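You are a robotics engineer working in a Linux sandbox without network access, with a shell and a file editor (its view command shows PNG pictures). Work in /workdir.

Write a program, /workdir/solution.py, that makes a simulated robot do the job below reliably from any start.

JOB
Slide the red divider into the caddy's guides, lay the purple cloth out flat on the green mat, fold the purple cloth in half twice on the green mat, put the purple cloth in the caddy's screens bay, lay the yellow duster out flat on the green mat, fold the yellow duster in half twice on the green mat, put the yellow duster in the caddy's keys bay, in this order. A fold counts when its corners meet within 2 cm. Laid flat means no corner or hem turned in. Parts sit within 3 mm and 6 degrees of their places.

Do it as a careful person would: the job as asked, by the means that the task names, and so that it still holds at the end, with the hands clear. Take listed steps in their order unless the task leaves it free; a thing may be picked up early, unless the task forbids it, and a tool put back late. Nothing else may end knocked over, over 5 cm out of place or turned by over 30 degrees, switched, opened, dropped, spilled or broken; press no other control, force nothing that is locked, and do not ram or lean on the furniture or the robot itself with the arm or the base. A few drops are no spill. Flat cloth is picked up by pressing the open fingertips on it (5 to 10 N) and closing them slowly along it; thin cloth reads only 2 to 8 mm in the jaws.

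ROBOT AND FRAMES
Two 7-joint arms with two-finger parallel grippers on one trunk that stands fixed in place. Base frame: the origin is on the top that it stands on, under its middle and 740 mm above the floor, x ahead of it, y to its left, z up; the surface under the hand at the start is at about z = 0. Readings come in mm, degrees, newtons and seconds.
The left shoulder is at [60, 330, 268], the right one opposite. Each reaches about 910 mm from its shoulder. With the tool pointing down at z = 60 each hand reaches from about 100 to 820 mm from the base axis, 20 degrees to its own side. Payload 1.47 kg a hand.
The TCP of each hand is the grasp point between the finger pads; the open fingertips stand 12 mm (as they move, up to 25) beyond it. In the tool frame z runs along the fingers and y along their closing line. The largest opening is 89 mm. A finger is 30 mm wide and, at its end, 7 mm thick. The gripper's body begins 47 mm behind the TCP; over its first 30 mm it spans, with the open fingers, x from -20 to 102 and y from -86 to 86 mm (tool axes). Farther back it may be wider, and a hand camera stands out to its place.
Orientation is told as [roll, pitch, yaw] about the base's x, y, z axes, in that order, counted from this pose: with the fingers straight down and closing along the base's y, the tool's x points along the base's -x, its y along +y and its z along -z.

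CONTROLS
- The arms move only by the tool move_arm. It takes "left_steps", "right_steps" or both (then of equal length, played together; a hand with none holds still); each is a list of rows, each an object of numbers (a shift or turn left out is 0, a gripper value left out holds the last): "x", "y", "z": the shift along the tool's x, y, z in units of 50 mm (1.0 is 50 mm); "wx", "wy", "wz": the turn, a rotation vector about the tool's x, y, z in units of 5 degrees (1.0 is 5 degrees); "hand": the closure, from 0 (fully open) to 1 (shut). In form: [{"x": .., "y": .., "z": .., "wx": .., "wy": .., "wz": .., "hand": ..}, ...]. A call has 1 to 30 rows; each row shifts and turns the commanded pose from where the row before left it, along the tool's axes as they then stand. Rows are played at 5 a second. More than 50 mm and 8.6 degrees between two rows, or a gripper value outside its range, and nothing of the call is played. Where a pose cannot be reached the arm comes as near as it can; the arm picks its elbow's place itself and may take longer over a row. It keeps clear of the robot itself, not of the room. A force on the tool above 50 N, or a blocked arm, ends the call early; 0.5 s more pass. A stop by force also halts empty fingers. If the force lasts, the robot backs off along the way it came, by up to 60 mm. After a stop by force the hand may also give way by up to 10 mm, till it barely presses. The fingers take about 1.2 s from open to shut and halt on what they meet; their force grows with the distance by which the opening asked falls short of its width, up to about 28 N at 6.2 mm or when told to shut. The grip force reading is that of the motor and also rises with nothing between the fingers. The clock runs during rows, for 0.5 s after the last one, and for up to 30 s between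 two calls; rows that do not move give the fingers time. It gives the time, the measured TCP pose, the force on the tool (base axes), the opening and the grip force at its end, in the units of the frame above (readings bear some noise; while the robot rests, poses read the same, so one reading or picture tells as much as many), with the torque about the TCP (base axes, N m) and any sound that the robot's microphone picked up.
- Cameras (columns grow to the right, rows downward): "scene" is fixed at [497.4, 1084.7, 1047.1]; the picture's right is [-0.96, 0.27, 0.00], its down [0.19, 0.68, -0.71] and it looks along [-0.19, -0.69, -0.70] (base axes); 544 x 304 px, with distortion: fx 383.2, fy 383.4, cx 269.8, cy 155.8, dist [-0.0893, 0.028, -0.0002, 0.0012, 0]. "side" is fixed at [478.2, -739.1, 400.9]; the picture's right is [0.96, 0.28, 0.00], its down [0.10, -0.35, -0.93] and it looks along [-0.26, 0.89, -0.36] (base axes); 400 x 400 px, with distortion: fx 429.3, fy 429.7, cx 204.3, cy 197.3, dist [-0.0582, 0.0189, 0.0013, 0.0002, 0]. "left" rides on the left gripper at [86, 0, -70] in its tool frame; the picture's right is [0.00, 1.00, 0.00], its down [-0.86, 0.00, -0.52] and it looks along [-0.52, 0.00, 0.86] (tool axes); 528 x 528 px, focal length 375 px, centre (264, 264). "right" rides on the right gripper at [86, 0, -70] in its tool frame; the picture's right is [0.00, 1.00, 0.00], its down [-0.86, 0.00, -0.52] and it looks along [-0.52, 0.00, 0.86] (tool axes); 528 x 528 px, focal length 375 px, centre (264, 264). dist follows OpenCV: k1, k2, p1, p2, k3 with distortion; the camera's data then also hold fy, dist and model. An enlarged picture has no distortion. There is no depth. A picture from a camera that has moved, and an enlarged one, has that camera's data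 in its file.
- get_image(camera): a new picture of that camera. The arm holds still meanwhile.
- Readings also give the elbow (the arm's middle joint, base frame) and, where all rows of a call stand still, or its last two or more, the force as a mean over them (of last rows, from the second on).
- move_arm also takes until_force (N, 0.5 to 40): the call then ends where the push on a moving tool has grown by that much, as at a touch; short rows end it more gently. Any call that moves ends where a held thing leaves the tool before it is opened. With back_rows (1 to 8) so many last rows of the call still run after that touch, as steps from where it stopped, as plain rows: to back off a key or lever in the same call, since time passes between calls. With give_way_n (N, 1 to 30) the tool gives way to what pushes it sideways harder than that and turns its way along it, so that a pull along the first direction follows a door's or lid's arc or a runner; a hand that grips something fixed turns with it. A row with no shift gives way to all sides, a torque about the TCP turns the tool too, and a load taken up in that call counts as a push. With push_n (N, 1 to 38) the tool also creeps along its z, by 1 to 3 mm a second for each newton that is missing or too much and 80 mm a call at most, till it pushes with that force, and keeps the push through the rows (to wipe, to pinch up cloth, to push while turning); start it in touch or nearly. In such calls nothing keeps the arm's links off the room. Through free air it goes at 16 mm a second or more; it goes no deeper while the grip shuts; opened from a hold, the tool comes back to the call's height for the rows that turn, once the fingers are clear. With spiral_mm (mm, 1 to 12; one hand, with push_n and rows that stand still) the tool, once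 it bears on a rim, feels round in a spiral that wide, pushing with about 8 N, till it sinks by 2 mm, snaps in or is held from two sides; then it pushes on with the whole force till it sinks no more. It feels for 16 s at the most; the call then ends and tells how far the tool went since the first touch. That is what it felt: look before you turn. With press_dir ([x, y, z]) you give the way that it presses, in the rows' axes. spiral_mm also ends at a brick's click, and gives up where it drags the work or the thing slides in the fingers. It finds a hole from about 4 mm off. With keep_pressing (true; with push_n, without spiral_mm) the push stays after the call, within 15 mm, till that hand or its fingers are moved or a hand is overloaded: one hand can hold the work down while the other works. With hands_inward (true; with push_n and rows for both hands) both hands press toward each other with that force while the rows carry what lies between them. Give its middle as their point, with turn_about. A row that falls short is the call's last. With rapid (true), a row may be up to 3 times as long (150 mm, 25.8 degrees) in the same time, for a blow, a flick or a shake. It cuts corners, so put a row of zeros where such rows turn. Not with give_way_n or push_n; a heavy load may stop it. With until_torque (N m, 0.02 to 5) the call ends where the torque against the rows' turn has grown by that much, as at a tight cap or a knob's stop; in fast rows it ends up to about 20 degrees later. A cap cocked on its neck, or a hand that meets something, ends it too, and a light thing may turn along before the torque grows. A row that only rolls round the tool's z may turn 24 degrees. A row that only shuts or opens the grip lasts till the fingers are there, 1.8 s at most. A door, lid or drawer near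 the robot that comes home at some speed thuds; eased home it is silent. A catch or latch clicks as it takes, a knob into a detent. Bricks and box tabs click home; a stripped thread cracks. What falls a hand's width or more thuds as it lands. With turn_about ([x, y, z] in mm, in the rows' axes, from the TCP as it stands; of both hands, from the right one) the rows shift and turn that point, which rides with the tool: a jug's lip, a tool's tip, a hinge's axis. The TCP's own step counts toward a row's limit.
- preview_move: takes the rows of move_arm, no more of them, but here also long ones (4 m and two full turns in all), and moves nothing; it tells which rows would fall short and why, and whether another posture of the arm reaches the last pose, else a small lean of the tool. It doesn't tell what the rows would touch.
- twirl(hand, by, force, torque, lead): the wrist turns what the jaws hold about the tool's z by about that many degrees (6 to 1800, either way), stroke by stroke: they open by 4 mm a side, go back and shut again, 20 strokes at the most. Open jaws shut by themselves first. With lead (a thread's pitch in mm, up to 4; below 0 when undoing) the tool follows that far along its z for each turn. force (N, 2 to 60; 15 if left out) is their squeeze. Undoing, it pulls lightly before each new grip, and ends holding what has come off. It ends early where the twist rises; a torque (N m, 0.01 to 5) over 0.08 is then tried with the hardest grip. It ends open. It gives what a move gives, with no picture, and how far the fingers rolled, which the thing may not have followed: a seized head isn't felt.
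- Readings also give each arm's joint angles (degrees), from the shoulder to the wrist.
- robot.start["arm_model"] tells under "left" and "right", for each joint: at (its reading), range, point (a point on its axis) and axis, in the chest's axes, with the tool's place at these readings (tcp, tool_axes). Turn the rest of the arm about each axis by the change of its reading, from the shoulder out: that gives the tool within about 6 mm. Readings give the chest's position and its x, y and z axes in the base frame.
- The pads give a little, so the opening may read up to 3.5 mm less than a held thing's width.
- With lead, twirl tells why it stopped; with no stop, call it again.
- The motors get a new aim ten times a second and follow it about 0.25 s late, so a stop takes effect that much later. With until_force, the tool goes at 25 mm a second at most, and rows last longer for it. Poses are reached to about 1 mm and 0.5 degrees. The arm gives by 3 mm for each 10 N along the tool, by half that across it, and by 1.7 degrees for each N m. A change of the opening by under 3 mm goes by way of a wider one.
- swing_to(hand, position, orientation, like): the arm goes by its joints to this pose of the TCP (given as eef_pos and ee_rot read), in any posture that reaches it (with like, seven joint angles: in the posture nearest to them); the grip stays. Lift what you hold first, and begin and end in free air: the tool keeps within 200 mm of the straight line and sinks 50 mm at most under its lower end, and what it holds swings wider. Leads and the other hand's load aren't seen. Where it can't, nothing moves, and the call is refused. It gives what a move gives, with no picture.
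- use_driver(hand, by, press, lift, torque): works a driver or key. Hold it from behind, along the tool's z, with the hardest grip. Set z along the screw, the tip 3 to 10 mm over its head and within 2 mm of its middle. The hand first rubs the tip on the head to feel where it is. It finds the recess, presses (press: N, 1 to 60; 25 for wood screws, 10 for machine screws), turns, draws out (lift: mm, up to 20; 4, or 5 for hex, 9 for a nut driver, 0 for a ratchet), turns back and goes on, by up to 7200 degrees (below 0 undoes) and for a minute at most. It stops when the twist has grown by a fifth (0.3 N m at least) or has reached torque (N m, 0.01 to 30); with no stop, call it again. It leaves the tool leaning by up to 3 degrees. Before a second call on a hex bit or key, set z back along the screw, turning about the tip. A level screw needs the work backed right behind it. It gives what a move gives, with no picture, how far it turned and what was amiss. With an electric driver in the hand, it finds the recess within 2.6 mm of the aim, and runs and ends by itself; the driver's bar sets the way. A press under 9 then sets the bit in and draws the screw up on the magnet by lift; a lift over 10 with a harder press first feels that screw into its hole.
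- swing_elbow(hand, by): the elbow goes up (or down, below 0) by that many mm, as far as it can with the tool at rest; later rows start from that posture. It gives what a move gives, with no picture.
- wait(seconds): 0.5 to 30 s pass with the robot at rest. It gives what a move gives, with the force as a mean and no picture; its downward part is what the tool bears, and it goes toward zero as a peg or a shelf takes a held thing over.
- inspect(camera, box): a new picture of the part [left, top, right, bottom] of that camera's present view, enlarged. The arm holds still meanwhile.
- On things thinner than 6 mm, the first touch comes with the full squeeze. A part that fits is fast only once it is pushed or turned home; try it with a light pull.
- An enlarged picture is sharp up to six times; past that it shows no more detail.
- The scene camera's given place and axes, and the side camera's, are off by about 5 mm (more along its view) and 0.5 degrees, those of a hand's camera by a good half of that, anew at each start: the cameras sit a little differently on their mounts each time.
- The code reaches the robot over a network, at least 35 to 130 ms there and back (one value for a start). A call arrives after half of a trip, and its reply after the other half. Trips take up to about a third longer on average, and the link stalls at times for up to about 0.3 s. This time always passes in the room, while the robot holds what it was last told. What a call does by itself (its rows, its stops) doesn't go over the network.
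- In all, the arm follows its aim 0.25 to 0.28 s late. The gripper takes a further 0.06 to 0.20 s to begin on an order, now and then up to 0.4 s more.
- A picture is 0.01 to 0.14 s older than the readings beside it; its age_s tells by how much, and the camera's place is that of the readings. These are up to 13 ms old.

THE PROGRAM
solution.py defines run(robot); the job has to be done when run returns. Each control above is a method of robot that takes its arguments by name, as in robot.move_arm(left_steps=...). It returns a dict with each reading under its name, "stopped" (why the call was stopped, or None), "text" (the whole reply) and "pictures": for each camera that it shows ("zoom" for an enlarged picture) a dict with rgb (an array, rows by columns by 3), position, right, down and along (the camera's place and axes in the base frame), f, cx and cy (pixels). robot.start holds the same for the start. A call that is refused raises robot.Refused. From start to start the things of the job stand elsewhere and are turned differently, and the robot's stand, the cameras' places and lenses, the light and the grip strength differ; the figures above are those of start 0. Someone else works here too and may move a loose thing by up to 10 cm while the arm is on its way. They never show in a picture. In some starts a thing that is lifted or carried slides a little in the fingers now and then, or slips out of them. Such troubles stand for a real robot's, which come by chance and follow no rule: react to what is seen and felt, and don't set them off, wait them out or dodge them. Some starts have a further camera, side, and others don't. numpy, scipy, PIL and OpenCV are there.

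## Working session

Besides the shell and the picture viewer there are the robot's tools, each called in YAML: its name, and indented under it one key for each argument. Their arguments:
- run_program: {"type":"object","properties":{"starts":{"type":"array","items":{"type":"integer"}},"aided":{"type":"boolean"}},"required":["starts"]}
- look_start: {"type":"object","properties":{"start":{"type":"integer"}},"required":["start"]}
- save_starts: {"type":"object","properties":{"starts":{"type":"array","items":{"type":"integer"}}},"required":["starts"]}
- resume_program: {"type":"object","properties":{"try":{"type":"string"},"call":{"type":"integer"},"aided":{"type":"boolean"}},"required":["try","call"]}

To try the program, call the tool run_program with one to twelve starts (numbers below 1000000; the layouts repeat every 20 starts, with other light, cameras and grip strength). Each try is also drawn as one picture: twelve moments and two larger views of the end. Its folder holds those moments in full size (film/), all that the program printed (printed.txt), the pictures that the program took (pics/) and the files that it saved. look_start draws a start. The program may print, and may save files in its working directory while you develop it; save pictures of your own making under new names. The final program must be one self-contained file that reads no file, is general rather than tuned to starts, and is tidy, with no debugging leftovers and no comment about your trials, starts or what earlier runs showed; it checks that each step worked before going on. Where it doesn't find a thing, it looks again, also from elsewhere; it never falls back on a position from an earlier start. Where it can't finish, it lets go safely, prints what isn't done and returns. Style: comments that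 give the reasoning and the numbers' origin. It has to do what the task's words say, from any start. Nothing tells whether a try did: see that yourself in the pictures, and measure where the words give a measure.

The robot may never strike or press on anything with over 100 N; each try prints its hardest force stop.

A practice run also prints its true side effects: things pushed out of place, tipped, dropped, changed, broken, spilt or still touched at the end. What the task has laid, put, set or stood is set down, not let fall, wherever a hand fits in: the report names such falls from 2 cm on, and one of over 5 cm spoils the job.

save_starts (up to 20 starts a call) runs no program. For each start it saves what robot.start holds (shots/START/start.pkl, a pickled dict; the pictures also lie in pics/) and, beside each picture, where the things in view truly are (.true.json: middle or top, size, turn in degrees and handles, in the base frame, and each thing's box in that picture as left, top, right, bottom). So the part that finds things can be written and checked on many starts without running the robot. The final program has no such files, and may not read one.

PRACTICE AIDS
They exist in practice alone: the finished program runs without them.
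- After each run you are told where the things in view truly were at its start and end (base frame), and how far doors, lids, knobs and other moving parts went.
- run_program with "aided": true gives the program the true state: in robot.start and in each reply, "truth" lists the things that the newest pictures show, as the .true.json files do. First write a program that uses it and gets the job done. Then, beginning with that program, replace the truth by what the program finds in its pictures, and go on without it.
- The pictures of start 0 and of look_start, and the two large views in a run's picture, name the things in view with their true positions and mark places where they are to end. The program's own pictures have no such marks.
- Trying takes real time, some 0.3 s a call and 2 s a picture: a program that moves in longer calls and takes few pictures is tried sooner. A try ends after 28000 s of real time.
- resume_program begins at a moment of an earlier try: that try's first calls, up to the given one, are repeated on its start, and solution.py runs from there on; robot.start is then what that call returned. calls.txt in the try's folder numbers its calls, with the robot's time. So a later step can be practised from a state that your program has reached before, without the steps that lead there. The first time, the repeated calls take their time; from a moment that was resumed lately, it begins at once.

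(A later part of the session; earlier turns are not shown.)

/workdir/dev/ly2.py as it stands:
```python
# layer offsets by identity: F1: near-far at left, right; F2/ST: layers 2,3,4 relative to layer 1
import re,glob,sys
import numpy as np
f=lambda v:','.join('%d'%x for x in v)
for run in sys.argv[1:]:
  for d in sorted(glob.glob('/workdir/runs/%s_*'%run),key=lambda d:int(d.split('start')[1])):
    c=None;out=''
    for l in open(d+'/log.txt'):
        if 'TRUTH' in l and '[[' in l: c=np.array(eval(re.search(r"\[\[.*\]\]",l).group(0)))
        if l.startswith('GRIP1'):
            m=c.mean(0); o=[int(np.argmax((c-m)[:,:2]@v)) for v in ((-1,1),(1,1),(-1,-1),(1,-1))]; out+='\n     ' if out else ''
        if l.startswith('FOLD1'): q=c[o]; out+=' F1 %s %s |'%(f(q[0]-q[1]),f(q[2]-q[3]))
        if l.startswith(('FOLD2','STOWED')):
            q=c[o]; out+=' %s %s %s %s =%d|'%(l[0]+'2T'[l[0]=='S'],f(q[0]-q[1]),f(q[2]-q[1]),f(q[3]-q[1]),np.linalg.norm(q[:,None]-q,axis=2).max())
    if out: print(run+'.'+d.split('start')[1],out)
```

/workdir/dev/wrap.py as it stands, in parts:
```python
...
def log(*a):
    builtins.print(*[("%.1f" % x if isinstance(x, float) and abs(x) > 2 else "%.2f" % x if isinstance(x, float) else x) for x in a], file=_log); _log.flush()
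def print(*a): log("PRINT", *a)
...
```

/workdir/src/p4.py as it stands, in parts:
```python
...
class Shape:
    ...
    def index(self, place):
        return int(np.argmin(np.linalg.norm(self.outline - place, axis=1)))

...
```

run_program:
  starts: [0,1,2,3,4,5,6,7,8,9,10,11]
  aided: true

```text
start 0: the program ran to its end; ended at 372 s after 156 calls; force stops 0; side effects: none; picture: runs/068_start0/film.png
truly, at the start (base frame, mm): red divider middle [303.0, -27.0, 34.0], turned -1.0 degrees; purple cloth middle [249.0, 497.0, 20.0], its own corners [[263.0, 506.0, 1.0], [242.0, 410.0, 1.0], [243.0, 420.0, 2.0], [193.0, 580.0, 1.0]], 21% lying open; green mat top [320.0, 190.0, 2.0], turned 90.0 degrees; caddy's screens bay top [240.0, -165.0, 4.0], turned -90.0 degrees; yellow duster middle [456.0, 494.0, 20.0], its own corners [[497.0, 484.0, 1.0], [463.0, 382.0, 1.0], [393.0, 466.0, 38.0], [493.0, 584.0, 1.0]], 28% lying open; caddy's keys bay top [420.0, -165.0, 4.0], turned -90.0 degrees; divider stand middle [303.0, -27.0, 11.0], turned -1.0 degrees; cleaning caddy middle [330.0, -165.0, 23.0], turned -90.0 degrees
truly, at the end (base frame, mm): red divider middle [303.0, -27.0, 34.0], turned -1.0 degrees; purple cloth middle [249.0, 497.0, 20.0], its own corners [[263.0, 506.0, 1.0], [242.0, 410.0, 1.0], [243.0, 420.0, 2.0], [193.0, 580.0, 1.0]], 21% lying open; green mat top [320.0, 190.0, 2.0], turned 90.0 degrees; caddy's screens bay top [240.0, -165.0, 4.0], turned -90.0 degrees; yellow duster middle [433.0, -130.0, 16.0], its own corners [[435.0, -111.0, 63.0], [377.0, -83.0, 5.0], [375.0, -85.0, 21.0], [441.0, -115.0, 45.0]], 25% lying open; caddy's keys bay top [420.0, -165.0, 4.0], turned -90.0 degrees; cleaning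 caddy middle [330.0, -165.0, 23.0], turned -90.0 degrees; divider stand middle [303.0, -27.0, 11.0], turned -1.0 degrees; lead plug middle [260.0, -408.0, 7.0], turned 0.0 degrees; lead plug middle [296.0, -428.0, 7.0], turned 0.0 degrees; lead plug middle [188.0, -398.0, 7.0], turned 0.0 degrees

start 1: the program ran to its end; ended at 323 s after 137 calls; force stops 0; side effects: none; picture: runs/068_start1/film.png
truly, at the start (base frame, mm): red divider middle [203.0, -25.0, 34.0], turned -8.0 degrees; purple cloth middle [248.0, 497.0, 20.0], its own corners [[263.0, 506.0, 1.0], [242.0, 410.0, 1.0], [242.0, 420.0, 2.0], [193.0, 580.0, 1.0]], 21% lying open; green mat top [320.0, 190.0, 2.0], turned 90.0 degrees; caddy's screens bay top [240.0, -165.0, 4.0], turned -90.0 degrees; yellow duster middle [456.0, 494.0, 20.0], its own corners [[497.0, 484.0, 1.0], [463.0, 382.0, 1.0], [393.0, 466.0, 38.0], [493.0, 584.0, 1.0]], 28% lying open; caddy's keys bay top [420.0, -165.0, 4.0], turned -90.0 degrees; divider stand middle [203.0, -25.0, 11.0], turned -8.0 degrees; cleaning caddy middle [330.0, -165.0, 23.0], turned -90.0 degrees
truly, at the end (base frame, mm): red divider middle [203.0, -25.0, 34.0], turned -8.0 degrees; purple cloth middle [248.0, 497.0, 20.0], its own corners [[263.0, 506.0, 1.0], [242.0, 410.0, 1.0], [242.0, 420.0, 2.0], [193.0, 580.0, 1.0]], 21% lying open; green mat top [320.0, 190.0, 2.0], turned 90.0 degrees; caddy's screens bay top [240.0, -165.0, 4.0], turned -90.0 degrees; yellow duster middle [418.0, -152.0, 7.0], its own corners [[356.0, -93.0, 7.0], [359.0, -97.0, 5.0], [356.0, -93.0, 18.0], [360.0, -88.0, 7.0]], 26% lying open; caddy's keys bay top [420.0, -165.0, 4.0], turned -90.0 degrees; cleaning caddy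 middle [330.0, -165.0, 23.0], turned -90.0 degrees; divider stand middle [203.0, -25.0, 11.0], turned -8.0 degrees; lead plug middle [260.0, -408.0, 7.0], turned 0.0 degrees; lead plug middle [296.0, -428.0, 7.0], turned 0.0 degrees; lead plug middle [188.0, -398.0, 7.0], turned 0.0 degrees

start 2: the program ran to its end; ended at 328 s after 137 calls; force stops 0; side effects: none; picture: runs/068_start2/film.png
truly, at the start (base frame, mm): red divider middle [270.0, -32.0, 34.0], turned -4.0 degrees; purple cloth middle [249.0, 497.0, 20.0], its own corners [[263.0, 506.0, 1.0], [242.0, 410.0, 1.0], [243.0, 420.0, 2.0], [193.0, 580.0, 1.0]], 21% lying open; green mat top [320.0, 190.0, 2.0], turned 90.0 degrees; caddy's screens bay top [240.0, -165.0, 4.0], turned -90.0 degrees; yellow duster middle [456.0, 494.0, 20.0], its own corners [[497.0, 484.0, 1.0], [463.0, 382.0, 1.0], [393.0, 466.0, 38.0], [493.0, 584.0, 1.0]], 28% lying open; caddy's keys bay top [420.0, -165.0, 4.0], turned -90.0 degrees; divider stand middle [270.0, -32.0, 11.0], turned -4.0 degrees; cleaning caddy middle [330.0, -165.0, 23.0], turned -90.0 degrees
truly, at the end (base frame, mm): red divider middle [270.0, -32.0, 34.0], turned -4.0 degrees; purple cloth middle [249.0, 497.0, 20.0], its own corners [[263.0, 506.0, 1.0], [242.0, 410.0, 1.0], [243.0, 420.0, 2.0], [193.0, 580.0, 1.0]], 21% lying open; green mat top [320.0, 190.0, 2.0], turned 90.0 degrees; caddy's screens bay top [240.0, -165.0, 4.0], turned -90.0 degrees; yellow duster middle [435.0, -193.0, 19.0], its own corners [[447.0, -212.0, 5.0], [457.0, -225.0, 5.0], [333.0, -209.0, 9.0], [344.0, -232.0, 5.0]], 26% lying open; caddy's keys bay top [420.0, -165.0, 4.0], turned -90.0 degrees; cleaning caddy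 middle [330.0, -165.0, 23.0], turned -90.0 degrees; divider stand middle [270.0, -32.0, 11.0], turned -4.0 degrees; lead plug middle [260.0, -408.0, 7.0], turned 0.0 degrees; lead plug middle [296.0, -428.0, 7.0], turned 0.0 degrees; lead plug middle [188.0, -398.0, 7.0], turned 0.0 degrees

start 3: the program ran to its end; ended at 374 s after 157 calls; force stops 0; side effects: none; picture: runs/068_start3/film.png
truly, at the start (base frame, mm): red divider middle [307.0, -29.0, 34.0], turned 1.0 degrees; purple cloth middle [248.0, 497.0, 20.0], its own corners [[263.0, 506.0, 1.0], [242.0, 410.0, 1.0], [242.0, 420.0, 2.0], [193.0, 580.0, 1.0]], 21% lying open; green mat top [320.0, 190.0, 2.0], turned 90.0 degrees; caddy's screens bay top [240.0, -165.0, 4.0], turned -90.0 degrees; yellow duster middle [456.0, 494.0, 20.0], its own corners [[497.0, 484.0, 1.0], [463.0, 382.0, 1.0], [393.0, 466.0, 38.0], [493.0, 584.0, 1.0]], 28% lying open; caddy's keys bay top [420.0, -165.0, 4.0], turned -90.0 degrees; divider stand middle [307.0, -29.0, 11.0], turned 1.0 degrees; cleaning caddy middle [330.0, -165.0, 23.0], turned -90.0 degrees
truly, at the end (base frame, mm): red divider middle [307.0, -29.0, 34.0], turned 1.0 degrees; purple cloth middle [248.0, 497.0, 20.0], its own corners [[263.0, 506.0, 1.0], [242.0, 410.0, 1.0], [242.0, 420.0, 2.0], [193.0, 580.0, 1.0]], 21% lying open; green mat top [320.0, 190.0, 2.0], turned 90.0 degrees; caddy's screens bay top [240.0, -165.0, 4.0], turned -90.0 degrees; yellow duster middle [418.0, -172.0, 10.0], its own corners [[366.0, -104.0, 9.0], [367.0, -165.0, 5.0], [352.0, -110.0, 11.0], [353.0, -105.0, 8.0]], 26% lying open; caddy's keys bay top [420.0, -165.0, 4.0], turned -90.0 degrees; cleaning caddy middle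 [330.0, -165.0, 23.0], turned -90.0 degrees; divider stand middle [307.0, -29.0, 11.0], turned 1.0 degrees; lead plug middle [260.0, -408.0, 7.0], turned 0.0 degrees; lead plug middle [296.0, -428.0, 7.0], turned 0.0 degrees; lead plug middle [188.0, -398.0, 7.0], turned 0.0 degrees

start 4: the program ran to its end; ended at 327 s after 133 calls; force stops 0; side effects: none; picture: runs/068_start4/film.png
truly, at the start (base frame, mm): red divider middle [227.0, -31.0, 34.0], turned 3.0 degrees; purple cloth middle [249.0, 497.0, 20.0], its own corners [[263.0, 506.0, 1.0], [242.0, 410.0, 1.0], [243.0, 420.0, 2.0], [193.0, 580.0, 1.0]], 21% lying open; green mat top [320.0, 190.0, 2.0], turned 90.0 degrees; caddy's screens bay top [240.0, -165.0, 4.0], turned -90.0 degrees; yellow duster middle [456.0, 494.0, 20.0], its own corners [[497.0, 484.0, 1.0], [463.0, 382.0, 1.0], [393.0, 466.0, 38.0], [493.0, 584.0, 1.0]], 28% lying open; caddy's keys bay top [420.0, -165.0, 4.0], turned -90.0 degrees; divider stand middle [227.0, -31.0, 11.0], turned 3.0 degrees; cleaning caddy middle [330.0, -165.0, 23.0], turned -90.0 degrees
truly, at the end (base frame, mm): red divider middle [227.0, -31.0, 34.0], turned 3.0 degrees; purple cloth middle [249.0, 497.0, 20.0], its own corners [[263.0, 506.0, 1.0], [242.0, 410.0, 1.0], [243.0, 420.0, 2.0], [193.0, 580.0, 1.0]], 21% lying open; green mat top [320.0, 190.0, 2.0], turned 90.0 degrees; caddy's screens bay top [240.0, -165.0, 4.0], turned -90.0 degrees; yellow duster middle [374.0, 177.0, 6.0], its own corners [[321.0, 298.0, 17.0], [316.0, 294.0, 3.0], [333.0, 72.0, 20.0], [317.0, 84.0, 9.0]], 44% lying open; caddy's keys bay top [420.0, -165.0, 4.0], turned -90.0 degrees; divider stand middle [227.0, -31.0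, 11.0], turned 3.0 degrees; cleaning caddy middle [330.0, -165.0, 23.0], turned -90.0 degrees; lead plug middle [260.0, -408.0, 7.0], turned 0.0 degrees; lead plug middle [296.0, -428.0, 7.0], turned 0.0 degrees; lead plug middle [188.0, -398.0, 7.0], turned 0.0 degrees

start 5: the program ran to its end; ended at 365 s after 150 calls; force stops 0; side effects: none; picture: runs/068_start5/film.png
truly, at the start (base frame, mm): red divider middle [286.0, -30.0, 34.0], turned -1.0 degrees; purple cloth middle [248.0, 497.0, 20.0], its own corners [[263.0, 506.0, 1.0], [242.0, 410.0, 1.0], [242.0, 420.0, 2.0], [193.0, 580.0, 1.0]], 21% lying open; green mat top [320.0, 190.0, 2.0], turned 90.0 degrees; caddy's screens bay top [240.0, -165.0, 4.0], turned -90.0 degrees; yellow duster middle [456.0, 494.0, 20.0], its own corners [[497.0, 484.0, 1.0], [463.0, 382.0, 1.0], [393.0, 466.0, 38.0], [493.0, 584.0, 1.0]], 28% lying open; caddy's keys bay top [420.0, -165.0, 4.0], turned -90.0 degrees; divider stand middle [286.0, -30.0, 11.0], turned -1.0 degrees; cleaning caddy middle [330.0, -165.0, 23.0], turned -90.0 degrees
truly, at the end (base frame, mm): red divider middle [286.0, -30.0, 34.0], turned -1.0 degrees; purple cloth middle [248.0, 497.0, 20.0], its own corners [[263.0, 506.0, 1.0], [242.0, 410.0, 1.0], [242.0, 420.0, 2.0], [193.0, 580.0, 1.0]], 21% lying open; green mat top [320.0, 190.0, 2.0], turned 90.0 degrees; caddy's screens bay top [249.0, -163.0, 4.0], turned -90.0 degrees; yellow duster middle [442.0, -142.0, 12.0], its own corners [[388.0, -78.0, 46.0], [392.0, -77.0, 34.0], [359.0, -205.0, 6.0], [356.0, -201.0, 5.0]], 27% lying open; caddy's keys bay top [429.0, -163.0, 4.0], turned -90.0 degrees; cleaning caddy middle [339.0, -163.0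, 23.0], turned -90.0 degrees; divider stand middle [286.0, -30.0, 11.0], turned -1.0 degrees; lead plug middle [260.0, -408.0, 7.0], turned 0.0 degrees; lead plug middle [296.0, -428.0, 7.0], turned 0.0 degrees

start 6: the program ran to its end; ended at 479 s after 198 calls; force stops 1, the hardest at 50 N; side effects: none; picture: runs/068_start6/film.png
truly, at the start (base frame, mm): red divider middle [260.0, -25.0, 34.0], turned -7.0 degrees; purple cloth middle [249.0, 497.0, 20.0], its own corners [[263.0, 506.0, 1.0], [242.0, 410.0, 1.0], [243.0, 420.0, 2.0], [193.0, 580.0, 1.0]], 21% lying open; green mat top [320.0, 190.0, 2.0], turned 90.0 degrees; caddy's screens bay top [240.0, -165.0, 4.0], turned -90.0 degrees; yellow duster middle [456.0, 494.0, 20.0], its own corners [[497.0, 484.0, 1.0], [463.0, 382.0, 1.0], [393.0, 466.0, 38.0], [493.0, 584.0, 1.0]], 28% lying open; caddy's keys bay top [420.0, -165.0, 4.0], turned -90.0 degrees; divider stand middle [260.0, -25.0, 11.0], turned -7.0 degrees; cleaning caddy middle [330.0, -165.0, 23.0], turned -90.0 degrees
truly, at the end (base frame, mm): red divider middle [260.0, -25.0, 34.0], turned -7.0 degrees; purple cloth middle [249.0, 497.0, 20.0], its own corners [[263.0, 506.0, 1.0], [242.0, 410.0, 1.0], [243.0, 420.0, 2.0], [193.0, 580.0, 1.0]], 21% lying open; green mat top [320.0, 190.0, 2.0], turned 90.0 degrees; caddy's screens bay top [240.0, -165.0, 4.0], turned -90.0 degrees; yellow duster middle [399.0, -157.0, 10.0], its own corners [[346.0, -229.0, 5.0], [343.0, -232.0, 13.0], [343.0, -235.0, 15.0], [353.0, -107.0, 11.0]], 25% lying open; caddy's keys bay top [420.0, -165.0, 4.0], turned -90.0 degrees; cleaning caddy middle [330.0, -165.0, 23.0], turned -90.0 degrees; divider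 stand middle [260.0, -25.0, 11.0], turned -7.0 degrees; lead plug middle [260.0, -408.0, 7.0], turned 0.0 degrees; lead plug middle [296.0, -428.0, 7.0], turned 0.0 degrees; lead plug middle [188.0, -398.0, 7.0], turned 0.0 degrees

start 7: the program ran to its end; ended at 286 s after 118 calls; force stops 0; side effects: none; picture: runs/068_start7/film.png
truly, at the start (base frame, mm): red divider middle [314.0, -27.0, 34.0], turned -2.0 degrees; purple cloth middle [248.0, 497.0, 20.0], its own corners [[263.0, 506.0, 1.0], [242.0, 410.0, 1.0], [242.0, 420.0, 2.0], [193.0, 580.0, 1.0]], 21% lying open; green mat top [320.0, 190.0, 2.0], turned 90.0 degrees; caddy's screens bay top [240.0, -165.0, 4.0], turned -90.0 degrees; yellow duster middle [456.0, 494.0, 20.0], its own corners [[497.0, 484.0, 1.0], [463.0, 382.0, 1.0], [393.0, 466.0, 38.0], [493.0, 584.0, 1.0]], 28% lying open; caddy's keys bay top [420.0, -165.0, 4.0], turned -90.0 degrees; divider stand middle [314.0, -27.0, 11.0], turned -2.0 degrees; cleaning caddy middle [330.0, -165.0, 23.0], turned -90.0 degrees
truly, at the end (base frame, mm): red divider middle [314.0, -27.0, 34.0], turned -2.0 degrees; purple cloth middle [239.0, -151.0, 7.0], its own corners [[183.0, -87.0, 5.0], [179.0, -95.0, 7.0], [180.0, -91.0, 8.0], [182.0, -92.0, 5.0]], 26% lying open; green mat top [320.0, 190.0, 2.0], turned 90.0 degrees; caddy's screens bay top [240.0, -165.0, 4.0], turned -90.0 degrees; yellow duster middle [456.0, 494.0, 20.0], its own corners [[497.0, 484.0, 1.0], [463.0, 382.0, 1.0], [393.0, 466.0, 38.0], [493.0, 584.0, 1.0]], 28% lying open; caddy's keys bay top [420.0, -165.0, 4.0], turned -90.0 degrees; cleaning caddy middle [330.0, -165.0, 23.0], turned -90.0 degrees; divider stand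 middle [314.0, -27.0, 11.0], turned -2.0 degrees; lead plug middle [188.0, -398.0, 7.0], turned 0.0 degrees; lead plug middle [260.0, -408.0, 7.0], turned 0.0 degrees; lead plug middle [224.0, -448.0, 7.0], turned 0.0 degrees; lead plug middle [296.0, -428.0, 7.0], turned 0.0 degrees; lead plug middle [152.0, -458.0, 7.0], turned 0.0 degrees

start 8: the program ran to its end; ended at 401 s after 168 calls; force stops 0; side effects: none; picture: runs/068_start8/film.png
truly, at the start (base frame, mm): red divider middle [296.0, -26.0, 34.0], turned -5.0 degrees; purple cloth middle [249.0, 497.0, 20.0], its own corners [[263.0, 506.0, 1.0], [242.0, 410.0, 1.0], [243.0, 420.0, 2.0], [193.0, 580.0, 1.0]], 21% lying open; green mat top [320.0, 190.0, 2.0], turned 90.0 degrees; caddy's screens bay top [240.0, -165.0, 4.0], turned -90.0 degrees; yellow duster middle [456.0, 494.0, 20.0], its own corners [[497.0, 484.0, 1.0], [463.0, 382.0, 1.0], [393.0, 466.0, 38.0], [493.0, 584.0, 1.0]], 28% lying open; caddy's keys bay top [420.0, -165.0, 4.0], turned -90.0 degrees; divider stand middle [296.0, -26.0, 11.0], turned -5.0 degrees; cleaning caddy middle [330.0, -165.0, 23.0], turned -90.0 degrees
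truly, at the end (base frame, mm): red divider middle [297.0, -26.0, 34.0], turned -5.0 degrees; purple cloth middle [232.0, -155.0, 7.0], its own corners [[171.0, -97.0, 5.0], [168.0, -97.0, 10.0], [160.0, -108.0, 8.0], [170.0, -103.0, 5.0]], 26% lying open; green mat top [320.0, 190.0, 2.0], turned 90.0 degrees; caddy's screens bay top [240.0, -165.0, 4.0], turned -90.0 degrees; yellow duster middle [456.0, 494.0, 20.0], its own corners [[497.0, 484.0, 1.0], [463.0, 382.0, 1.0], [393.0, 466.0, 38.0], [493.0, 584.0, 1.0]], 28% lying open; caddy's keys bay top [420.0, -165.0, 4.0], turned -90.0 degrees; cleaning caddy middle [330.0, -165.0, 23.0], turned -90.0 degrees; divider stand middle [296.0, -26.0, 11.0], turned -5.0 degrees; lead plug middle [188.0, -398.0, 7.0], turned 0.0 degrees; lead plug middle [260.0, -408.0, 7.0], turned 0.0 degrees; lead plug middle [224.0, -448.0, 7.0], turned 0.0 degrees; lead plug middle [296.0, -428.0, 7.0], turned 0.0 degrees; lead plug middle [152.0, -458.0, 7.0], turned 0.0 degrees

start 9: the program ran to its end; ended at 234 s after 92 calls; force stops 0; side effects: none; picture: runs/068_start9/film.png
truly, at the start (base frame, mm): red divider middle [292.0, -31.0, 34.0], turned 5.0 degrees; purple cloth middle [249.0, 497.0, 20.0], its own corners [[263.0, 506.0, 1.0], [242.0, 410.0, 1.0], [243.0, 420.0, 2.0], [193.0, 580.0, 1.0]], 21% lying open; green mat top [320.0, 190.0, 2.0], turned 90.0 degrees; caddy's screens bay top [240.0, -165.0, 4.0], turned -90.0 degrees; yellow duster middle [456.0, 494.0, 20.0], its own corners [[497.0, 484.0, 1.0], [463.0, 382.0, 1.0], [393.0, 466.0, 38.0], [493.0, 584.0, 1.0]], 28% lying open; caddy's keys bay top [420.0, -165.0, 4.0], turned -90.0 degrees; divider stand middle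 [292.0, -31.0, 11.0], turned 5.0 degrees; cleaning caddy middle [330.0, -165.0, 23.0], turned -90.0 degrees
truly, at the end (base frame, mm): red divider middle [292.0, -31.0, 34.0], turned 5.0 degrees; purple cloth middle [335.0, 188.0, 4.0], its own corners [[223.0, 325.0, 3.0], [199.0, 71.0, 6.0], [450.0, 51.0, 5.0], [469.0, 299.0, 5.0]], 96% lying open; green mat top [320.0, 190.0, 2.0], turned 90.0 degrees; caddy's screens bay top [240.0, -165.0, 4.0], turned -90.0 degrees; yellow duster middle [456.0, 494.0, 20.0], its own corners [[497.0, 484.0, 1.0], [463.0, 382.0, 1.0], [393.0, 466.0, 38.0], [493.0, 584.0, 1.0]], 28% lying open; caddy's keys bay top [420.0, -165.0, 4.0], turned -90.0 degrees; cleaning caddy middle [330.0, -165.0, 23.0], turned -90.0 degrees; divider stand middle [292.0, -31.0, 11.0], turned 5.0 degrees; lead plug middle [260.0, -408.0, 7.0], turned 0.0 degrees; lead plug middle [296.0, -428.0, 7.0], turned 0.0 degrees; lead plug middle [224.0, -448.0, 7.0], turned 0.0 degrees

start 10: the program ran to its end; ended at 553 s after 226 calls; force stops 0; side effects: none; picture: runs/068_start10/film.png
truly, at the start (base frame, mm): red divider middle [285.0, -29.0, 34.0], turned -6.0 degrees; purple cloth middle [248.0, 497.0, 20.0], its own corners [[263.0, 506.0, 1.0], [242.0, 410.0, 1.0], [242.0, 420.0, 2.0], [193.0, 580.0, 1.0]], 21% lying open; green mat top [320.0, 190.0, 2.0], turned 90.0 degrees; caddy's screens bay top [240.0, -165.0, 4.0], turned -90.0 degrees; yellow duster middle [456.0, 494.0, 20.0], its own corners [[497.0, 484.0, 1.0], [463.0, 382.0, 1.0], [393.0, 466.0, 38.0], [493.0, 584.0, 1.0]], 28% lying open; caddy's keys bay top [420.0, -165.0, 4.0], turned -90.0 degrees; divider stand middle [285.0,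 -29.0, 11.0], turned -6.0 degrees; cleaning caddy middle [330.0, -165.0, 23.0], turned -90.0 degrees
truly, at the end (base frame, mm): red divider middle [285.0, -31.0, 34.0], turned -6.0 degrees; purple cloth middle [242.0, -175.0, 11.0], its own corners [[185.0, -106.0, 8.0], [199.0, -190.0, 6.0], [186.0, -107.0, 21.0], [184.0, -98.0, 14.0]], 27% lying open; green mat top [320.0, 190.0, 2.0], turned 90.0 degrees; caddy's screens bay top [240.0, -165.0, 4.0], turned -90.0 degrees; yellow duster middle [456.0, 494.0, 20.0], its own corners [[497.0, 484.0, 1.0], [463.0, 382.0, 1.0], [393.0, 466.0, 38.0], [493.0, 584.0, 1.0]], 28% lying open; caddy's keys bay top [420.0, -165.0, 4.0], turned -90.0 degrees; cleaning caddy middle [330.0, -165.0, 23.0], turned -90.0 degrees; divider stand middle [285.0, -29.0, 11.0], turned -6.0 degrees; lead plug middle [188.0, -398.0, 7.0], turned 0.0 degrees; lead plug middle [260.0, -408.0, 7.0], turned 0.0 degrees; lead plug middle [224.0, -448.0, 7.0], turned 0.0 degrees; lead plug middle [296.0, -428.0, 7.0], turned 0.0 degrees; lead plug middle [152.0, -458.0, 7.0], turned 0.0 degrees

start 11: the program ran to its end; ended at 438 s after 200 calls; force stops 0; side effects: none; picture: runs/068_start11/film.png
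truly, at the start (base frame, mm): red divider middle [230.0, -26.0, 34.0], turned -6.0 degrees; purple cloth middle [249.0, 497.0, 20.0], its own corners [[263.0, 506.0, 1.0], [242.0, 410.0, 1.0], [243.0, 420.0, 2.0], [193.0, 580.0, 1.0]], 21% lying open; green mat top [320.0, 190.0, 2.0], turned 90.0 degrees; caddy's screens bay top [240.0, -165.0, 4.0], turned -90.0 degrees; yellow duster middle [456.0, 494.0, 20.0], its own corners [[497.0, 484.0, 1.0], [463.0, 382.0, 1.0], [393.0, 466.0, 38.0], [493.0, 584.0, 1.0]], 28% lying open; divider stand middle [230.0, -26.0, 11.0], turned -6.0 degrees; cleaning caddy middle [330.0, -165.0, 23.0], turned -90.0 degrees
truly, at the end (base frame, mm): red divider middle [241.0, -14.0, 34.0], turned -3.0 degrees; purple cloth middle [258.0, -174.0, 25.0], its own corners [[274.0, -128.0, 2.0], [217.0, -292.0, 5.0], [221.0, -293.0, 5.0], [296.0, -127.0, 2.0]], 28% lying open; green mat top [320.0, 190.0, 2.0], turned 90.0 degrees; caddy's screens bay top [252.0, -226.0, 4.0], turned -81.0 degrees; yellow duster middle [456.0, 494.0, 20.0], its own corners [[497.0, 484.0, 1.0], [463.0, 382.0, 1.0], [393.0, 466.0, 38.0], [493.0, 584.0, 1.0]], 28% lying open; caddy's keys bay top [430.0, -197.0, 4.0], turned -81.0 degrees; divider stand middle [241.0, -16.0, 11.0], turned -3.0 degrees; cleaning caddy middle [341.0, -211.0, 23.0], turned -81.0 degrees; lead plug middle [188.0, -398.0, 7.0], turned 0.0 degrees; lead plug middle [260.0, -408.0, 7.0], turned 0.0 degrees; lead plug middle [224.0, -448.0, 7.0], turned 0.0 degrees; lead plug middle [296.0, -428.0, 7.0], turned 0.0 degrees; lead plug middle [152.0, -458.0, 7.0], turned 0.0 degrees
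```

```bash
cd /workdir && python3 dev/sum.py 068; python3 dev/ly2.py 068; for i in 0 1 7 8; do grep TAKE runs/068_start$i/log.txt | tail -1; done; cat dev/at.py
```

```text
0 ('thick', 0.5, 15, 16) D S331 part S208 S212 tug i i i tug FLAT S207 F1:32 over 30.0 8.0 F1:12 over 0.00 0.00 lack23 i i i F2:8 (72) ST:86 | T743
1 ('thick', 0.33, 19, 10) D S327 part S200 S217 tug i i FLAT S210 F1:13 over 4.0 1.00 lack18 i i i F2:14 (28) ST:13 | T669
2 ('far', 0.5, 23, 2) D S327 part S202 S217 tug i i FLAT S209 F1:14 over 5.0 4.0 lack19 i i i F2:16 (132) ST:125 | T690
3 ('left', 0.6, 35, 2) D x S335 part S208 S216 tug i i FLAT !#93 S213 F1:18 over 3.0 3.0 lack18 i i i F2:12 (177) ST:62 i i i ST:61 | T768
4 ('left', 0.6, 27, 2) D S329 part S207 S224 tug i FLAT S213 F1:31 over 2.00 27.0 F1:54 over 2.00 -37.0 !#104 F1:29 over 1.00 -22.0 F1:15 over 1.00 0.00 x AGAIN EXC T643
5 ('near', 0.4, 35, 2) D S329 part S197 S215 tug i FLAT S211 F1:14 over 5.0 2.00 lack20 i i i F2:16 (172) ST:162 i i i ST:136 | T755
6 ('near', 0.4, 27, 2) D S316 part S197 S219 tug i i i !#84 tug i S213 i i i FLAT S211 F1:4 over 4.0 3.0 lack24 i i i F2:14 (152) ST:128 i i i ST:128 | T896
7 ('thick', 0.5, 15, 16) D S335 part S213 S224 FLAT S206 F1:3 over 1.00 0.00 lack15 i i i F2:7 (31) ST:9 | T668
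8 ('thick', 0.33, 19, 10) D S335 part S216 S230 tug i i i tug i FLAT S213 F1:36 over -22.0 4.0 F1:8 over 0.00 3.0 lack19 i i i F2:14 (39) ST:15 | T774
9 ('far', 0.5, 26, 2) D S328 part S207 S217 tug i i FLAT F1:251 AGAIN EXC T439
10 ('left', 0.6, 32, 2) D S335 part S224 S227 tug i tug i i i S203 i i i i FLAT S211 F1:30 over 1.00 23.0 F1:22 over 1.00 0.00 lack24 i i i F2:18 (183) ST:89 i i i ST:93 | T946
11 ('near', 0.4, 32, 2) D S321 part S219 S230 tug i i tug FLAT x S210 F1:3 over 1.00 2.00 lack20 i i i F2:13 (214) ST:208 i i i ST:182 | T797
068.0  F1 -30,-8,11 -10,-10,1 | F1 1,-1,12 5,1,0 | F2 1,6,3 4,4,6 0,3,6 =8| ST 58,-28,58 64,-32,40 -2,-2,16 =86|
068.1  F1 0,5,12 5,4,11 | F2 0,5,3 4,14,1 0,8,10 =14| ST -3,4,2 1,9,2 -3,4,13 =13|
068.2  F1 1,6,13 -3,2,3 | F2 2,9,2 0,16,4 -4,7,9 =16| ST -10,13,0 -113,-7,0 -124,16,4 =125|
068.3  F1 2,7,17 -1,2,5 | F2 2,8,5 1,11,6 0,4,9 =12| ST 3,60,5 -12,61,2 -13,55,6 =62| ST -1,61,4 -14,60,3 -15,55,6 =61|
068.4  F1 -2,-5,14 30,-10,4 | F1 -4,-22,8 50,-18,11 | F1 0,-9,11 27,-9,8 | F1 5,5,14 3,4,3 |
068.5  F1 -1,5,14 0,1,2 | F2 0,9,1 7,15,3 4,12,8 =16| ST -10,-7,4 -11,-158,-35 -9,-157,-34 =162| ST -4,-1,12 -36,-124,-29 -33,-128,-28 =136|
068.6  F1 1,2,0 4,1,1 | F2 0,3,0 4,12,8 2,10,9 =14| ST -1,-123,-6 -4,-124,5 0,-128,7 =128| ST -7,-122,-6 -10,-125,2 -10,-128,4 =128|
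068.7  F1 0,3,0 0,1,1 | F2 1,6,0 -2,-1,2 -2,3,3 =7| ST 1,5,0 -3,-3,2 -2,1,3 =9|
068.8  F1 32,17,0 1,16,5 | F1 5,1,1 8,1,3 | F2 6,4,0 10,9,4 3,5,5 =14| ST 1,6,0 -2,6,5 -10,-5,3 =15|
068.9  F1 -246,26,-2 -251,20,1 |
068.10  F1 5,-2,17 -28,13,0 | F1 1,-16,16 -3,-1,0 | F2 1,-2,5 6,11,11 8,2,16 =18| ST -16,82,-5 -18,88,5 -16,76,9 =89| ST -14,84,2 -15,92,8 -13,83,15 =93|
068.11  F1 3,2,0 0,3,1 | F2 5,6,1 1,12,5 0,9,6 =13| ST -27,0,-1 -116,-172,-15 -111,-176,-9 =208| ST -22,-1,0 -79,-165,3 -75,-166,3 =182|
TAKE 15 {'right': 1.0}
TAKE 19 {'right': 3.2}
TAKE 15 {'right': 2.8}
TAKE 19 {'right': 3.2}
# at.py RUNNO[:starts] MARK scale cols half [back] [colour index]: the SHAPE picture before each MARK line
import sys; sys.path.insert(0,'/workdir/dev')
from stages import *
ims=[];L=[]
run,_,sel=sys.argv[1].partition(':')
for d in sorted(glob.glob('/workdir/runs/%s_*'%run),key=lambda d:int(d.split('start')[1])):
    ks=[];n=d.split('start')[1];j=0
    for l in open(d+'/log.txt'):
        m=re.match(r"SHAPE (k\d+) .*corners (\[\[.*?\]\])",l)
        if m: ks.append((m.group(1),np.mean(eval(m.group(2)),0)))
        if l.strip()=='DONE' or l.startswith('DONE spread'): j+=1
        if re.match(sys.argv[2],l) and (not sel or n in sel.split(',') or n+'py'[min(j,1)] in sel.split(',') or sel=='py'[min(j,1)]):
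            for b in eval(sys.argv[6]) if len(sys.argv)>6 else [1]:
                k,c=ks[-b]; ims.append(ortho(load(d+'/'+k+'.pkl'),c,float(sys.argv[5]),float(sys.argv[3]),6)); L.append(n+' '+k)
cv2.imwrite('/workdir/tmp/m.png',mont(ims,int(sys.argv[4]),None,L))
```

```bash
cd /workdir && grep -A22 GRIP1 runs/068_start9/log.txt | cut -c1-420; echo; grep -A26 'over 1.00 0.00' runs/068_start4/log.txt | cut -c1-330; python3 dev/at.py 068:4,10,0,8 "FOLD1" 1.3 4 150
```

```text
GRIP1 [346.  288.1] [328.7  86.5]
  mv#88 22 t=225.0 T=432 l [346.8 288.8  42.9 -95.4   0.1  -0.5] e[ 0.8  0.7 -0.1] F[-0.3  0.3  0.1] o33.0 r [ 332.8   85.3   35.4 -274.7   -0.1   -0.1] e[ 4.1 -1.2 -7.6] F[1.  0.2 0.9] o32.9   
  mv#89 5 t=226.9 T=434 l [345.4 287.9 111.5 -95.4  -0.1  -0.4] e[-0.6 -0.2  1.5] F[-0.7  1.2 -0.3] o44.9 r [ 331.8   85.4  110.8 -274.7   -0.1   -0.1] e[-0.9  0.2  0.8] F[-0.1  0.3 -1. ] o44.8   
  mv#90 17 t=230.9 T=436 r [ 349.7 -139.2  262.3 -146.7    0.2    0.1] e[-0.3  0.8  2.3] F[-0.2 -0.2 -1.4] o44.8   
  mv#91 13 t=234.1 T=438 l [ 325.5  167.9  335.6 -180.5  -19.2   -0. ] e[ 0.   0.4 -0.2] F[-0.3  0.   0.1] o89.2   
   TRUTH k092 [[223, 325, 3], [199, 71, 6], [450, 51, 5], [469, 299, 5]] open 0.96 top 14.0
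SHAPE k092 cover 0.98 corners [[201, 76], [453, 54], [469, 298], [217, 322]] sides [252.9 244.2 253.  246.5] missing [0.1 2.4 0.4 7.2] crooked [2.5 1.5 3.1 2.8]
FOLD1
AGAIN
EXC Traceback (most recent call last):
  File "solution.py", line 1451, in run
    try: dev_run(Proxy(robot))
         ~~~~~~~^^^^^^^^^^^^^^
  File "solution.py", line 1505, in dev_run
    Cloth(B, colour, colour).put_away(end); log("DONE")
    ~~~~~~~~~~~~~~~~~~~~~~~~~~~~~~~~~^^^^^
  File "solution.py", line 1389, in put_away
    raise Unfinished(f"the {self.name} does not stay folded")
<run_path>.Unfinished: the purple does not stay folded

END real 439.3

NOTE over 1.00 0.00
NEAT [-4.2 -0.6  2.8  7.7] 5.9 2.3
  mv#116 11 t=296.7 T=573 l [ 358.8   53.2   41.9 -181.5    0.    -2.1] e[ 1.3 -0.8 -1.1] F[-0.3 -0.1 -0.1] o42.7   
  mv#117 3 t=297.9 T=574 l [ 355.7   53.1   31.8 -181.5    0.    -2.1] e[-1.8 -0.9 -0.2] F[-0.6  1.1  0.1] o43.2   
  mv#118 12 t=300.9 T=582 l [ 357.3   67.6   27.9 -181.9   -0.4   -2. ] e[-0.7 -3.1 -4.1] F[-1.2 -1.5  9.8] o17.2 {'push_n': 10}  
  mv#119 5 t=302.4 T=587 l [ 358.    75.7   28.3 -181.6   -0.3   -1.7] e[-0.2 -3.8  0.4] F[-0.1 -2.9  5.2] o8.8 {'push_n': 6}  
  mv#120 3 t=303.6 T=592 l [ 357.3   80.2   37.1 -181.6   -0.4   -1.8] e[-1.  -1.3 -3.2] F[1.3 0.  0.6] o8.4   
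TAKE 35.0 {'left': 8.4}
  mv#121 5 t=305.6 T=596 l [ 354.7   79.8  109.1 -181.6    0.    -1.9] e[-2.6  1.2 -0.9] F[ 0.  -0.9 -0.3] o20.2   
  mv#122 6 t=307.3 T=597 l [ 357.8   57.7   42.1 -181.6   -0.1   -2. ] e[ 0.2 -0.3 -0.9] F[ 0.5  0.2 -0.1] o50.7   
  mv#123 3 t=308.5 T=599 l [ 357.3   59.1   31.6 -181.6   -0.2   -1.9] e[-0.3  1.1 -0.4] F[ 0.1 -0.1  0.4] o50.7   
  mv#124 13 t=311.7 T=607 l [ 358.6   74.7   27.8 -181.7   -0.2   -1.8] e[ 0.4 -2.  -4.2] F[-1.6 -1.2  8.8] o20.0 {'push_n': 10}  
  mv#125 6 t=313.4 T=613 l [ 359.5   84.2   28.1 -181.4   -0.4   -1.4] e[ 1.  -3.3  0.3] F[-0.9 -3.   4.9] o8.8 {'push_n': 6}  
  mv#126 3 t=314.6 T=616 l [ 358.7   90.4   37.3 -181.4   -0.3   -2.1] e[ 0.2  0.9 -2.8] F[ 0.3 -0.1 -0.2] o8.8   
TAKE 43.0 {'left': 8.8}
  mv#127 5 t=316.6 T=619 l [ 357.9   87.5  110.4 -181.4   -0.2   -2. ] e[-0.8 -1.3  0.4] F[-0.3  1.1  0.4] o20.8   
  mv#128 6 t=318.4 T=621 l [ 357.4   54.1   40.7 -181.4   -0.3   -2.1] e[-0.2 -1.4 -2.3] F[0.1 0.4 0. ] o46.2   
  mv#129 3 t=319.5 T=623 l [ 357.1   55.8   34.6 -181.4   -0.4   -2.2] e[-0.5  0.3  2.6] F[ 0.3 -0.1  4.6] o46.2   
  mv#130 12 t=322.5 T=631 l [ 358.3   70.    27.4 -181.7   -0.3   -1.5] e[ 0.2 -3.  -4.6] F[-1.8 -5.1  9.1] o20.5 {'push_n': 10}  
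  mv#131 5 t=324.1 T=635 l [ 359.5   80.3   28.7 -181.8   -0.5   -1.7] e[ 1.2 -2.2  1.3] F[-0.4 -4.7  6.7] o0.7 {'push_n': 6}  
  mv#132 3 t=325.2 T=639 l [ 356.5   85.6   37.2 -181.7    0.    -1.9] e[-1.9  1.1 -3.5] F[-0.4  0.4 -0.3] o0.0   
TAKE 38.0 {'left': 0.0}
  mv#133 5 t=327.2 T=643 l [ 357.5   84.   109.  -181.7   -0.1   -1.8] e[ 1. -0. -1.] F[ 0.8 -0.5 -0.2] o12.1   
AGAIN
EXC Traceback (most recent call last):
  File "solution.py", line 1451, in run
    try: dev_run(Proxy(robot))
```

View /workdir/tmp/m.png

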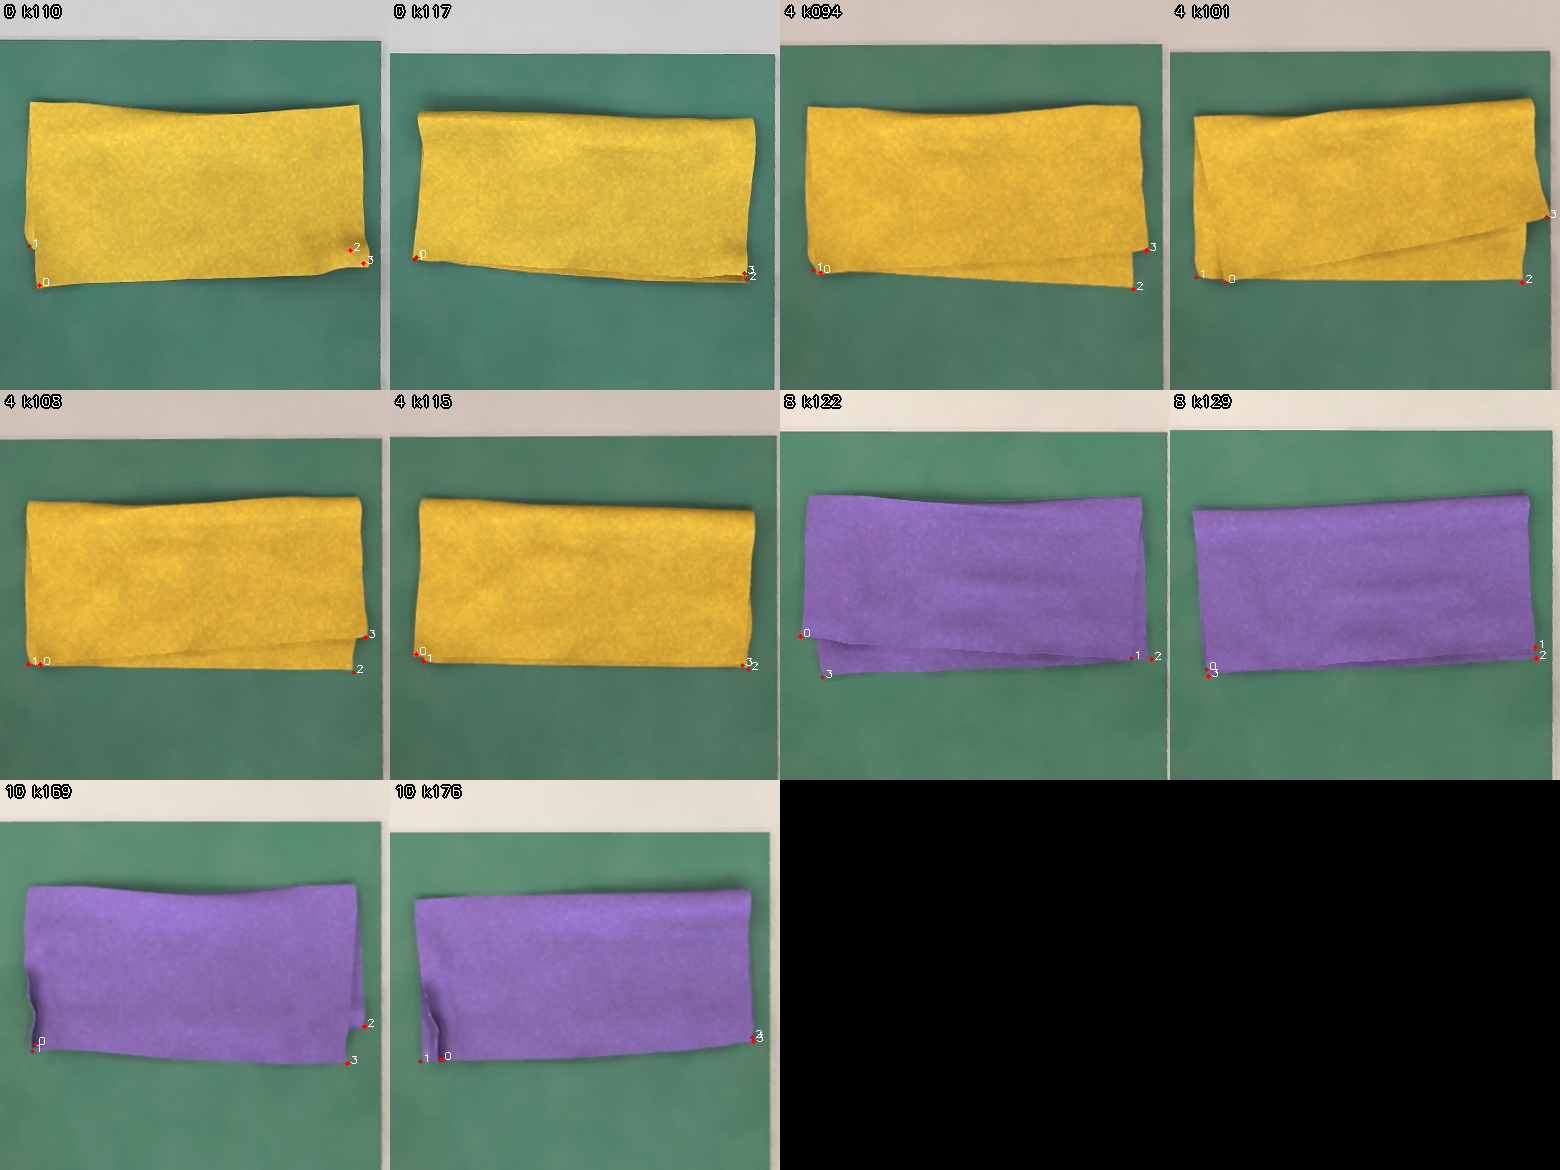

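```bash
cd /workdir && cat > dev/fl.py <<'EOF'
import re,glob,sys
import numpy as np
for run in sys.argv[1:]:
  for d in sorted(glob.glob('/workdir/runs/%s_*'%run),key=lambda d:int(d.split('start')[1])):
    t=s=''
    for l in open(d+'/log.txt'):
        if 'TRUTH' in l and '[[' in l: t=l
        if l.startswith('SHAPE') and 'sides' in l: s=l
        if l.startswith('FLAT'):
            c=np.array(eval(re.search(r"\[\[.*\]\]",t).group(0))); m=c.mean(0); o=[int(np.argmax((c-m)[:,:2]@v)) for v in ((-1,1),(1,1),(-1,-1),(1,-1))]
            print(run+'.%-2s'%d.split('start')[1],'z NL FL NR FR',c[o][:,2],t[t.index('open'):].strip(),s[s.index('sides'):].strip())
EOF
python3 dev/fl.py 068 064; python3 dev/at.py 068 "FLAT" 1.15 4 165
```

```text
068.0  z NL FL NR FR [ 9 14  3  3] open 0.98 top 14.0 sides [257.6 254.2 256.3 246.4] missing [4.9 8.2 3.7 1.6] crooked [1.1 4.5 2.9 2. ]
068.1  z NL FL NR FR [ 5 14 13  8] open 0.96 top 14.0 sides [252.3 250.1 256.7 247.3] missing [1.8 0.8 4.7 2.7] crooked [1.1 2.8 2.9 3.5]
068.2  z NL FL NR FR [ 8 14  5  3] open 0.99 top 14.0 sides [252.5 249.4 257.4 251. ] missing [5.4 0.5 0.9 4.7] crooked [2.2 1.1 1.2 2.7]
068.3  z NL FL NR FR [ 9 13 10  3] open 0.97 top 14.0 sides [253.5 249.3 255.2 248.7] missing [0.7 3.1 4.9 2.9] crooked [1.  1.2 3.8 2.4]
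068.4  z NL FL NR FR [ 9 14  6  9] open 0.97 top 15.0 sides [257.4 246.4 251.6 251.3] missing [4.6 1.8 6.9 0.4] crooked [0.7 2.5 3.8 3.4]
068.5  z NL FL NR FR [ 9 14  6  3] open 0.98 top 15.0 sides [252.8 257.3 245.8 255. ] missing [1.3 2.1 3.1 3.4] crooked [2.2 0.7 1.7 2.5]
068.6  z NL FL NR FR [ 3  3  3 11] open 0.98 top 14.0 sides [252.9 258.4 256.4 252. ] missing [1.4 6.1 4.5 2.3] crooked [2.9 3.  2.1 0.7]
068.7  z NL FL NR FR [ 3 10  3  3] open 0.97 top 11.0 sides [251.6 252.  250.7 249.8] missing [4.  0.9 2.3 3.4] crooked [0.5 0.8 1.  1.4]
068.8  z NL FL NR FR [ 3 12  3  3] open 0.97 top 12.0 sides [254.  244.4 256.6 251.6] missing [5.3 4.3 0.4 3.1] crooked [0.6 1.3 1.9 1.7]
068.9  z NL FL NR FR [3 5 6 5] open 0.96 top 14.0 sides [253.9 245.5 254.1 247.3] missing [0.4 2.3 0.7 7.2] crooked [2.6 1.6 3.2 3.2]
068.10 z NL FL NR FR [15 13  3 13] open 0.97 top 15.0 sides [248.1 256.2 257.2 252.8] missing [4.1 5.4 4.7 2.7] crooked [1.1 1.1 1.7 2.2]
068.11 z NL FL NR FR [3 8 6 3] open 0.96 top 11.0 sides [252.7 246.3 257.  249. ] missing [3.  0.9 1.4 5.6] crooked [1.8 1.9 3.  2.1]
064.0  z NL FL NR FR [ 7 13  3 11] open 0.97 top 14.0 sides [255.4 246.3 255.1 249.5] missing [1.1 3.9 5.5 3. ] crooked [1.7 1.1 3.2 2.7]
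064.1  z NL FL NR FR [ 8 14  8  6] open 0.98 top 14.0 sides [256.6 247.3 256.4 253. ] missing [1.6 1.2 4.2 2.7] crooked [2.  1.4 3.1 2.3]
064.2  z NL FL NR FR [10 14  5  8] open 0.97 top 14.0 sides [256.1 250.5 254.3 246.9] missing [3.2 3.2 5.2 2.1] crooked [1.7 1.8 3.  3.7]
064.3  z NL FL NR FR [ 8 14  3  8] open 0.95 top 16.0 sides [252.  249.8 251.8 240.4] missing [2.4 3.5 3.8 1.3] crooked [1.3 1.5 3.2 3.6]
064.4  z NL FL NR FR [ 3 13 14 11] open 0.98 top 14.0 sides [256.  249.7 256.6 250.9] missing [3.8 1.  6.  4.4] crooked [1.3 0.8 3.5 2.5]
064.5  z NL FL NR FR [ 7 14  3  3] open 0.97 top 14.0 sides [256.7 246.7 256.  248.2] missing [4.2 2.6 5.4 3.3] crooked [1.7 1.8 4.1 2.5]
064.6  z NL FL NR FR [3 6 9 3] open 0.96 top 15.0 sides [250.7 246.5 255.8 250.3] missing [0.9 0.7 3.  3.6] crooked [1.7 1.4 3.8 1. ]
064.7  z NL FL NR FR [3 9 6 3] open 0.99 top 9.0 sides [258.4 250.5 254.3 247.9] missing [3.  3.4 2.  0.9] crooked [2.5 1.6 0.8 0.6]
064.8  z NL FL NR FR [3 7 3 3] open 0.96 top 13.0 sides [252.5 243.5 259.9 248.9] missing [0.6 0.4 4.4 5.3] crooked [2.7 3.1 2.1 2.6]
064.9  z NL FL NR FR [3 7 4 3] open 0.98 top 10.0 sides [256.  250.3 253.9 247. ] missing [0.7 4.5 0.5 2.3] crooked [2.1 1.9 0.9 1. ]
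064.10 z NL FL NR FR [3 8 6 3] open 0.97 top 14.0 sides [258.5 246.3 251.7 250.2] missing [6.3 1.2 5.3 5.9] crooked [1.9 0.8 2.5 2.8]
064.11 z NL FL NR FR [ 3 11  3  3] open 0.98 top 11.0 sides [258.3 249.  251.1 250.4] missing [2.8 4.7 0.3 3. ] crooked [1.8 1.9 1.7 1. ]
```

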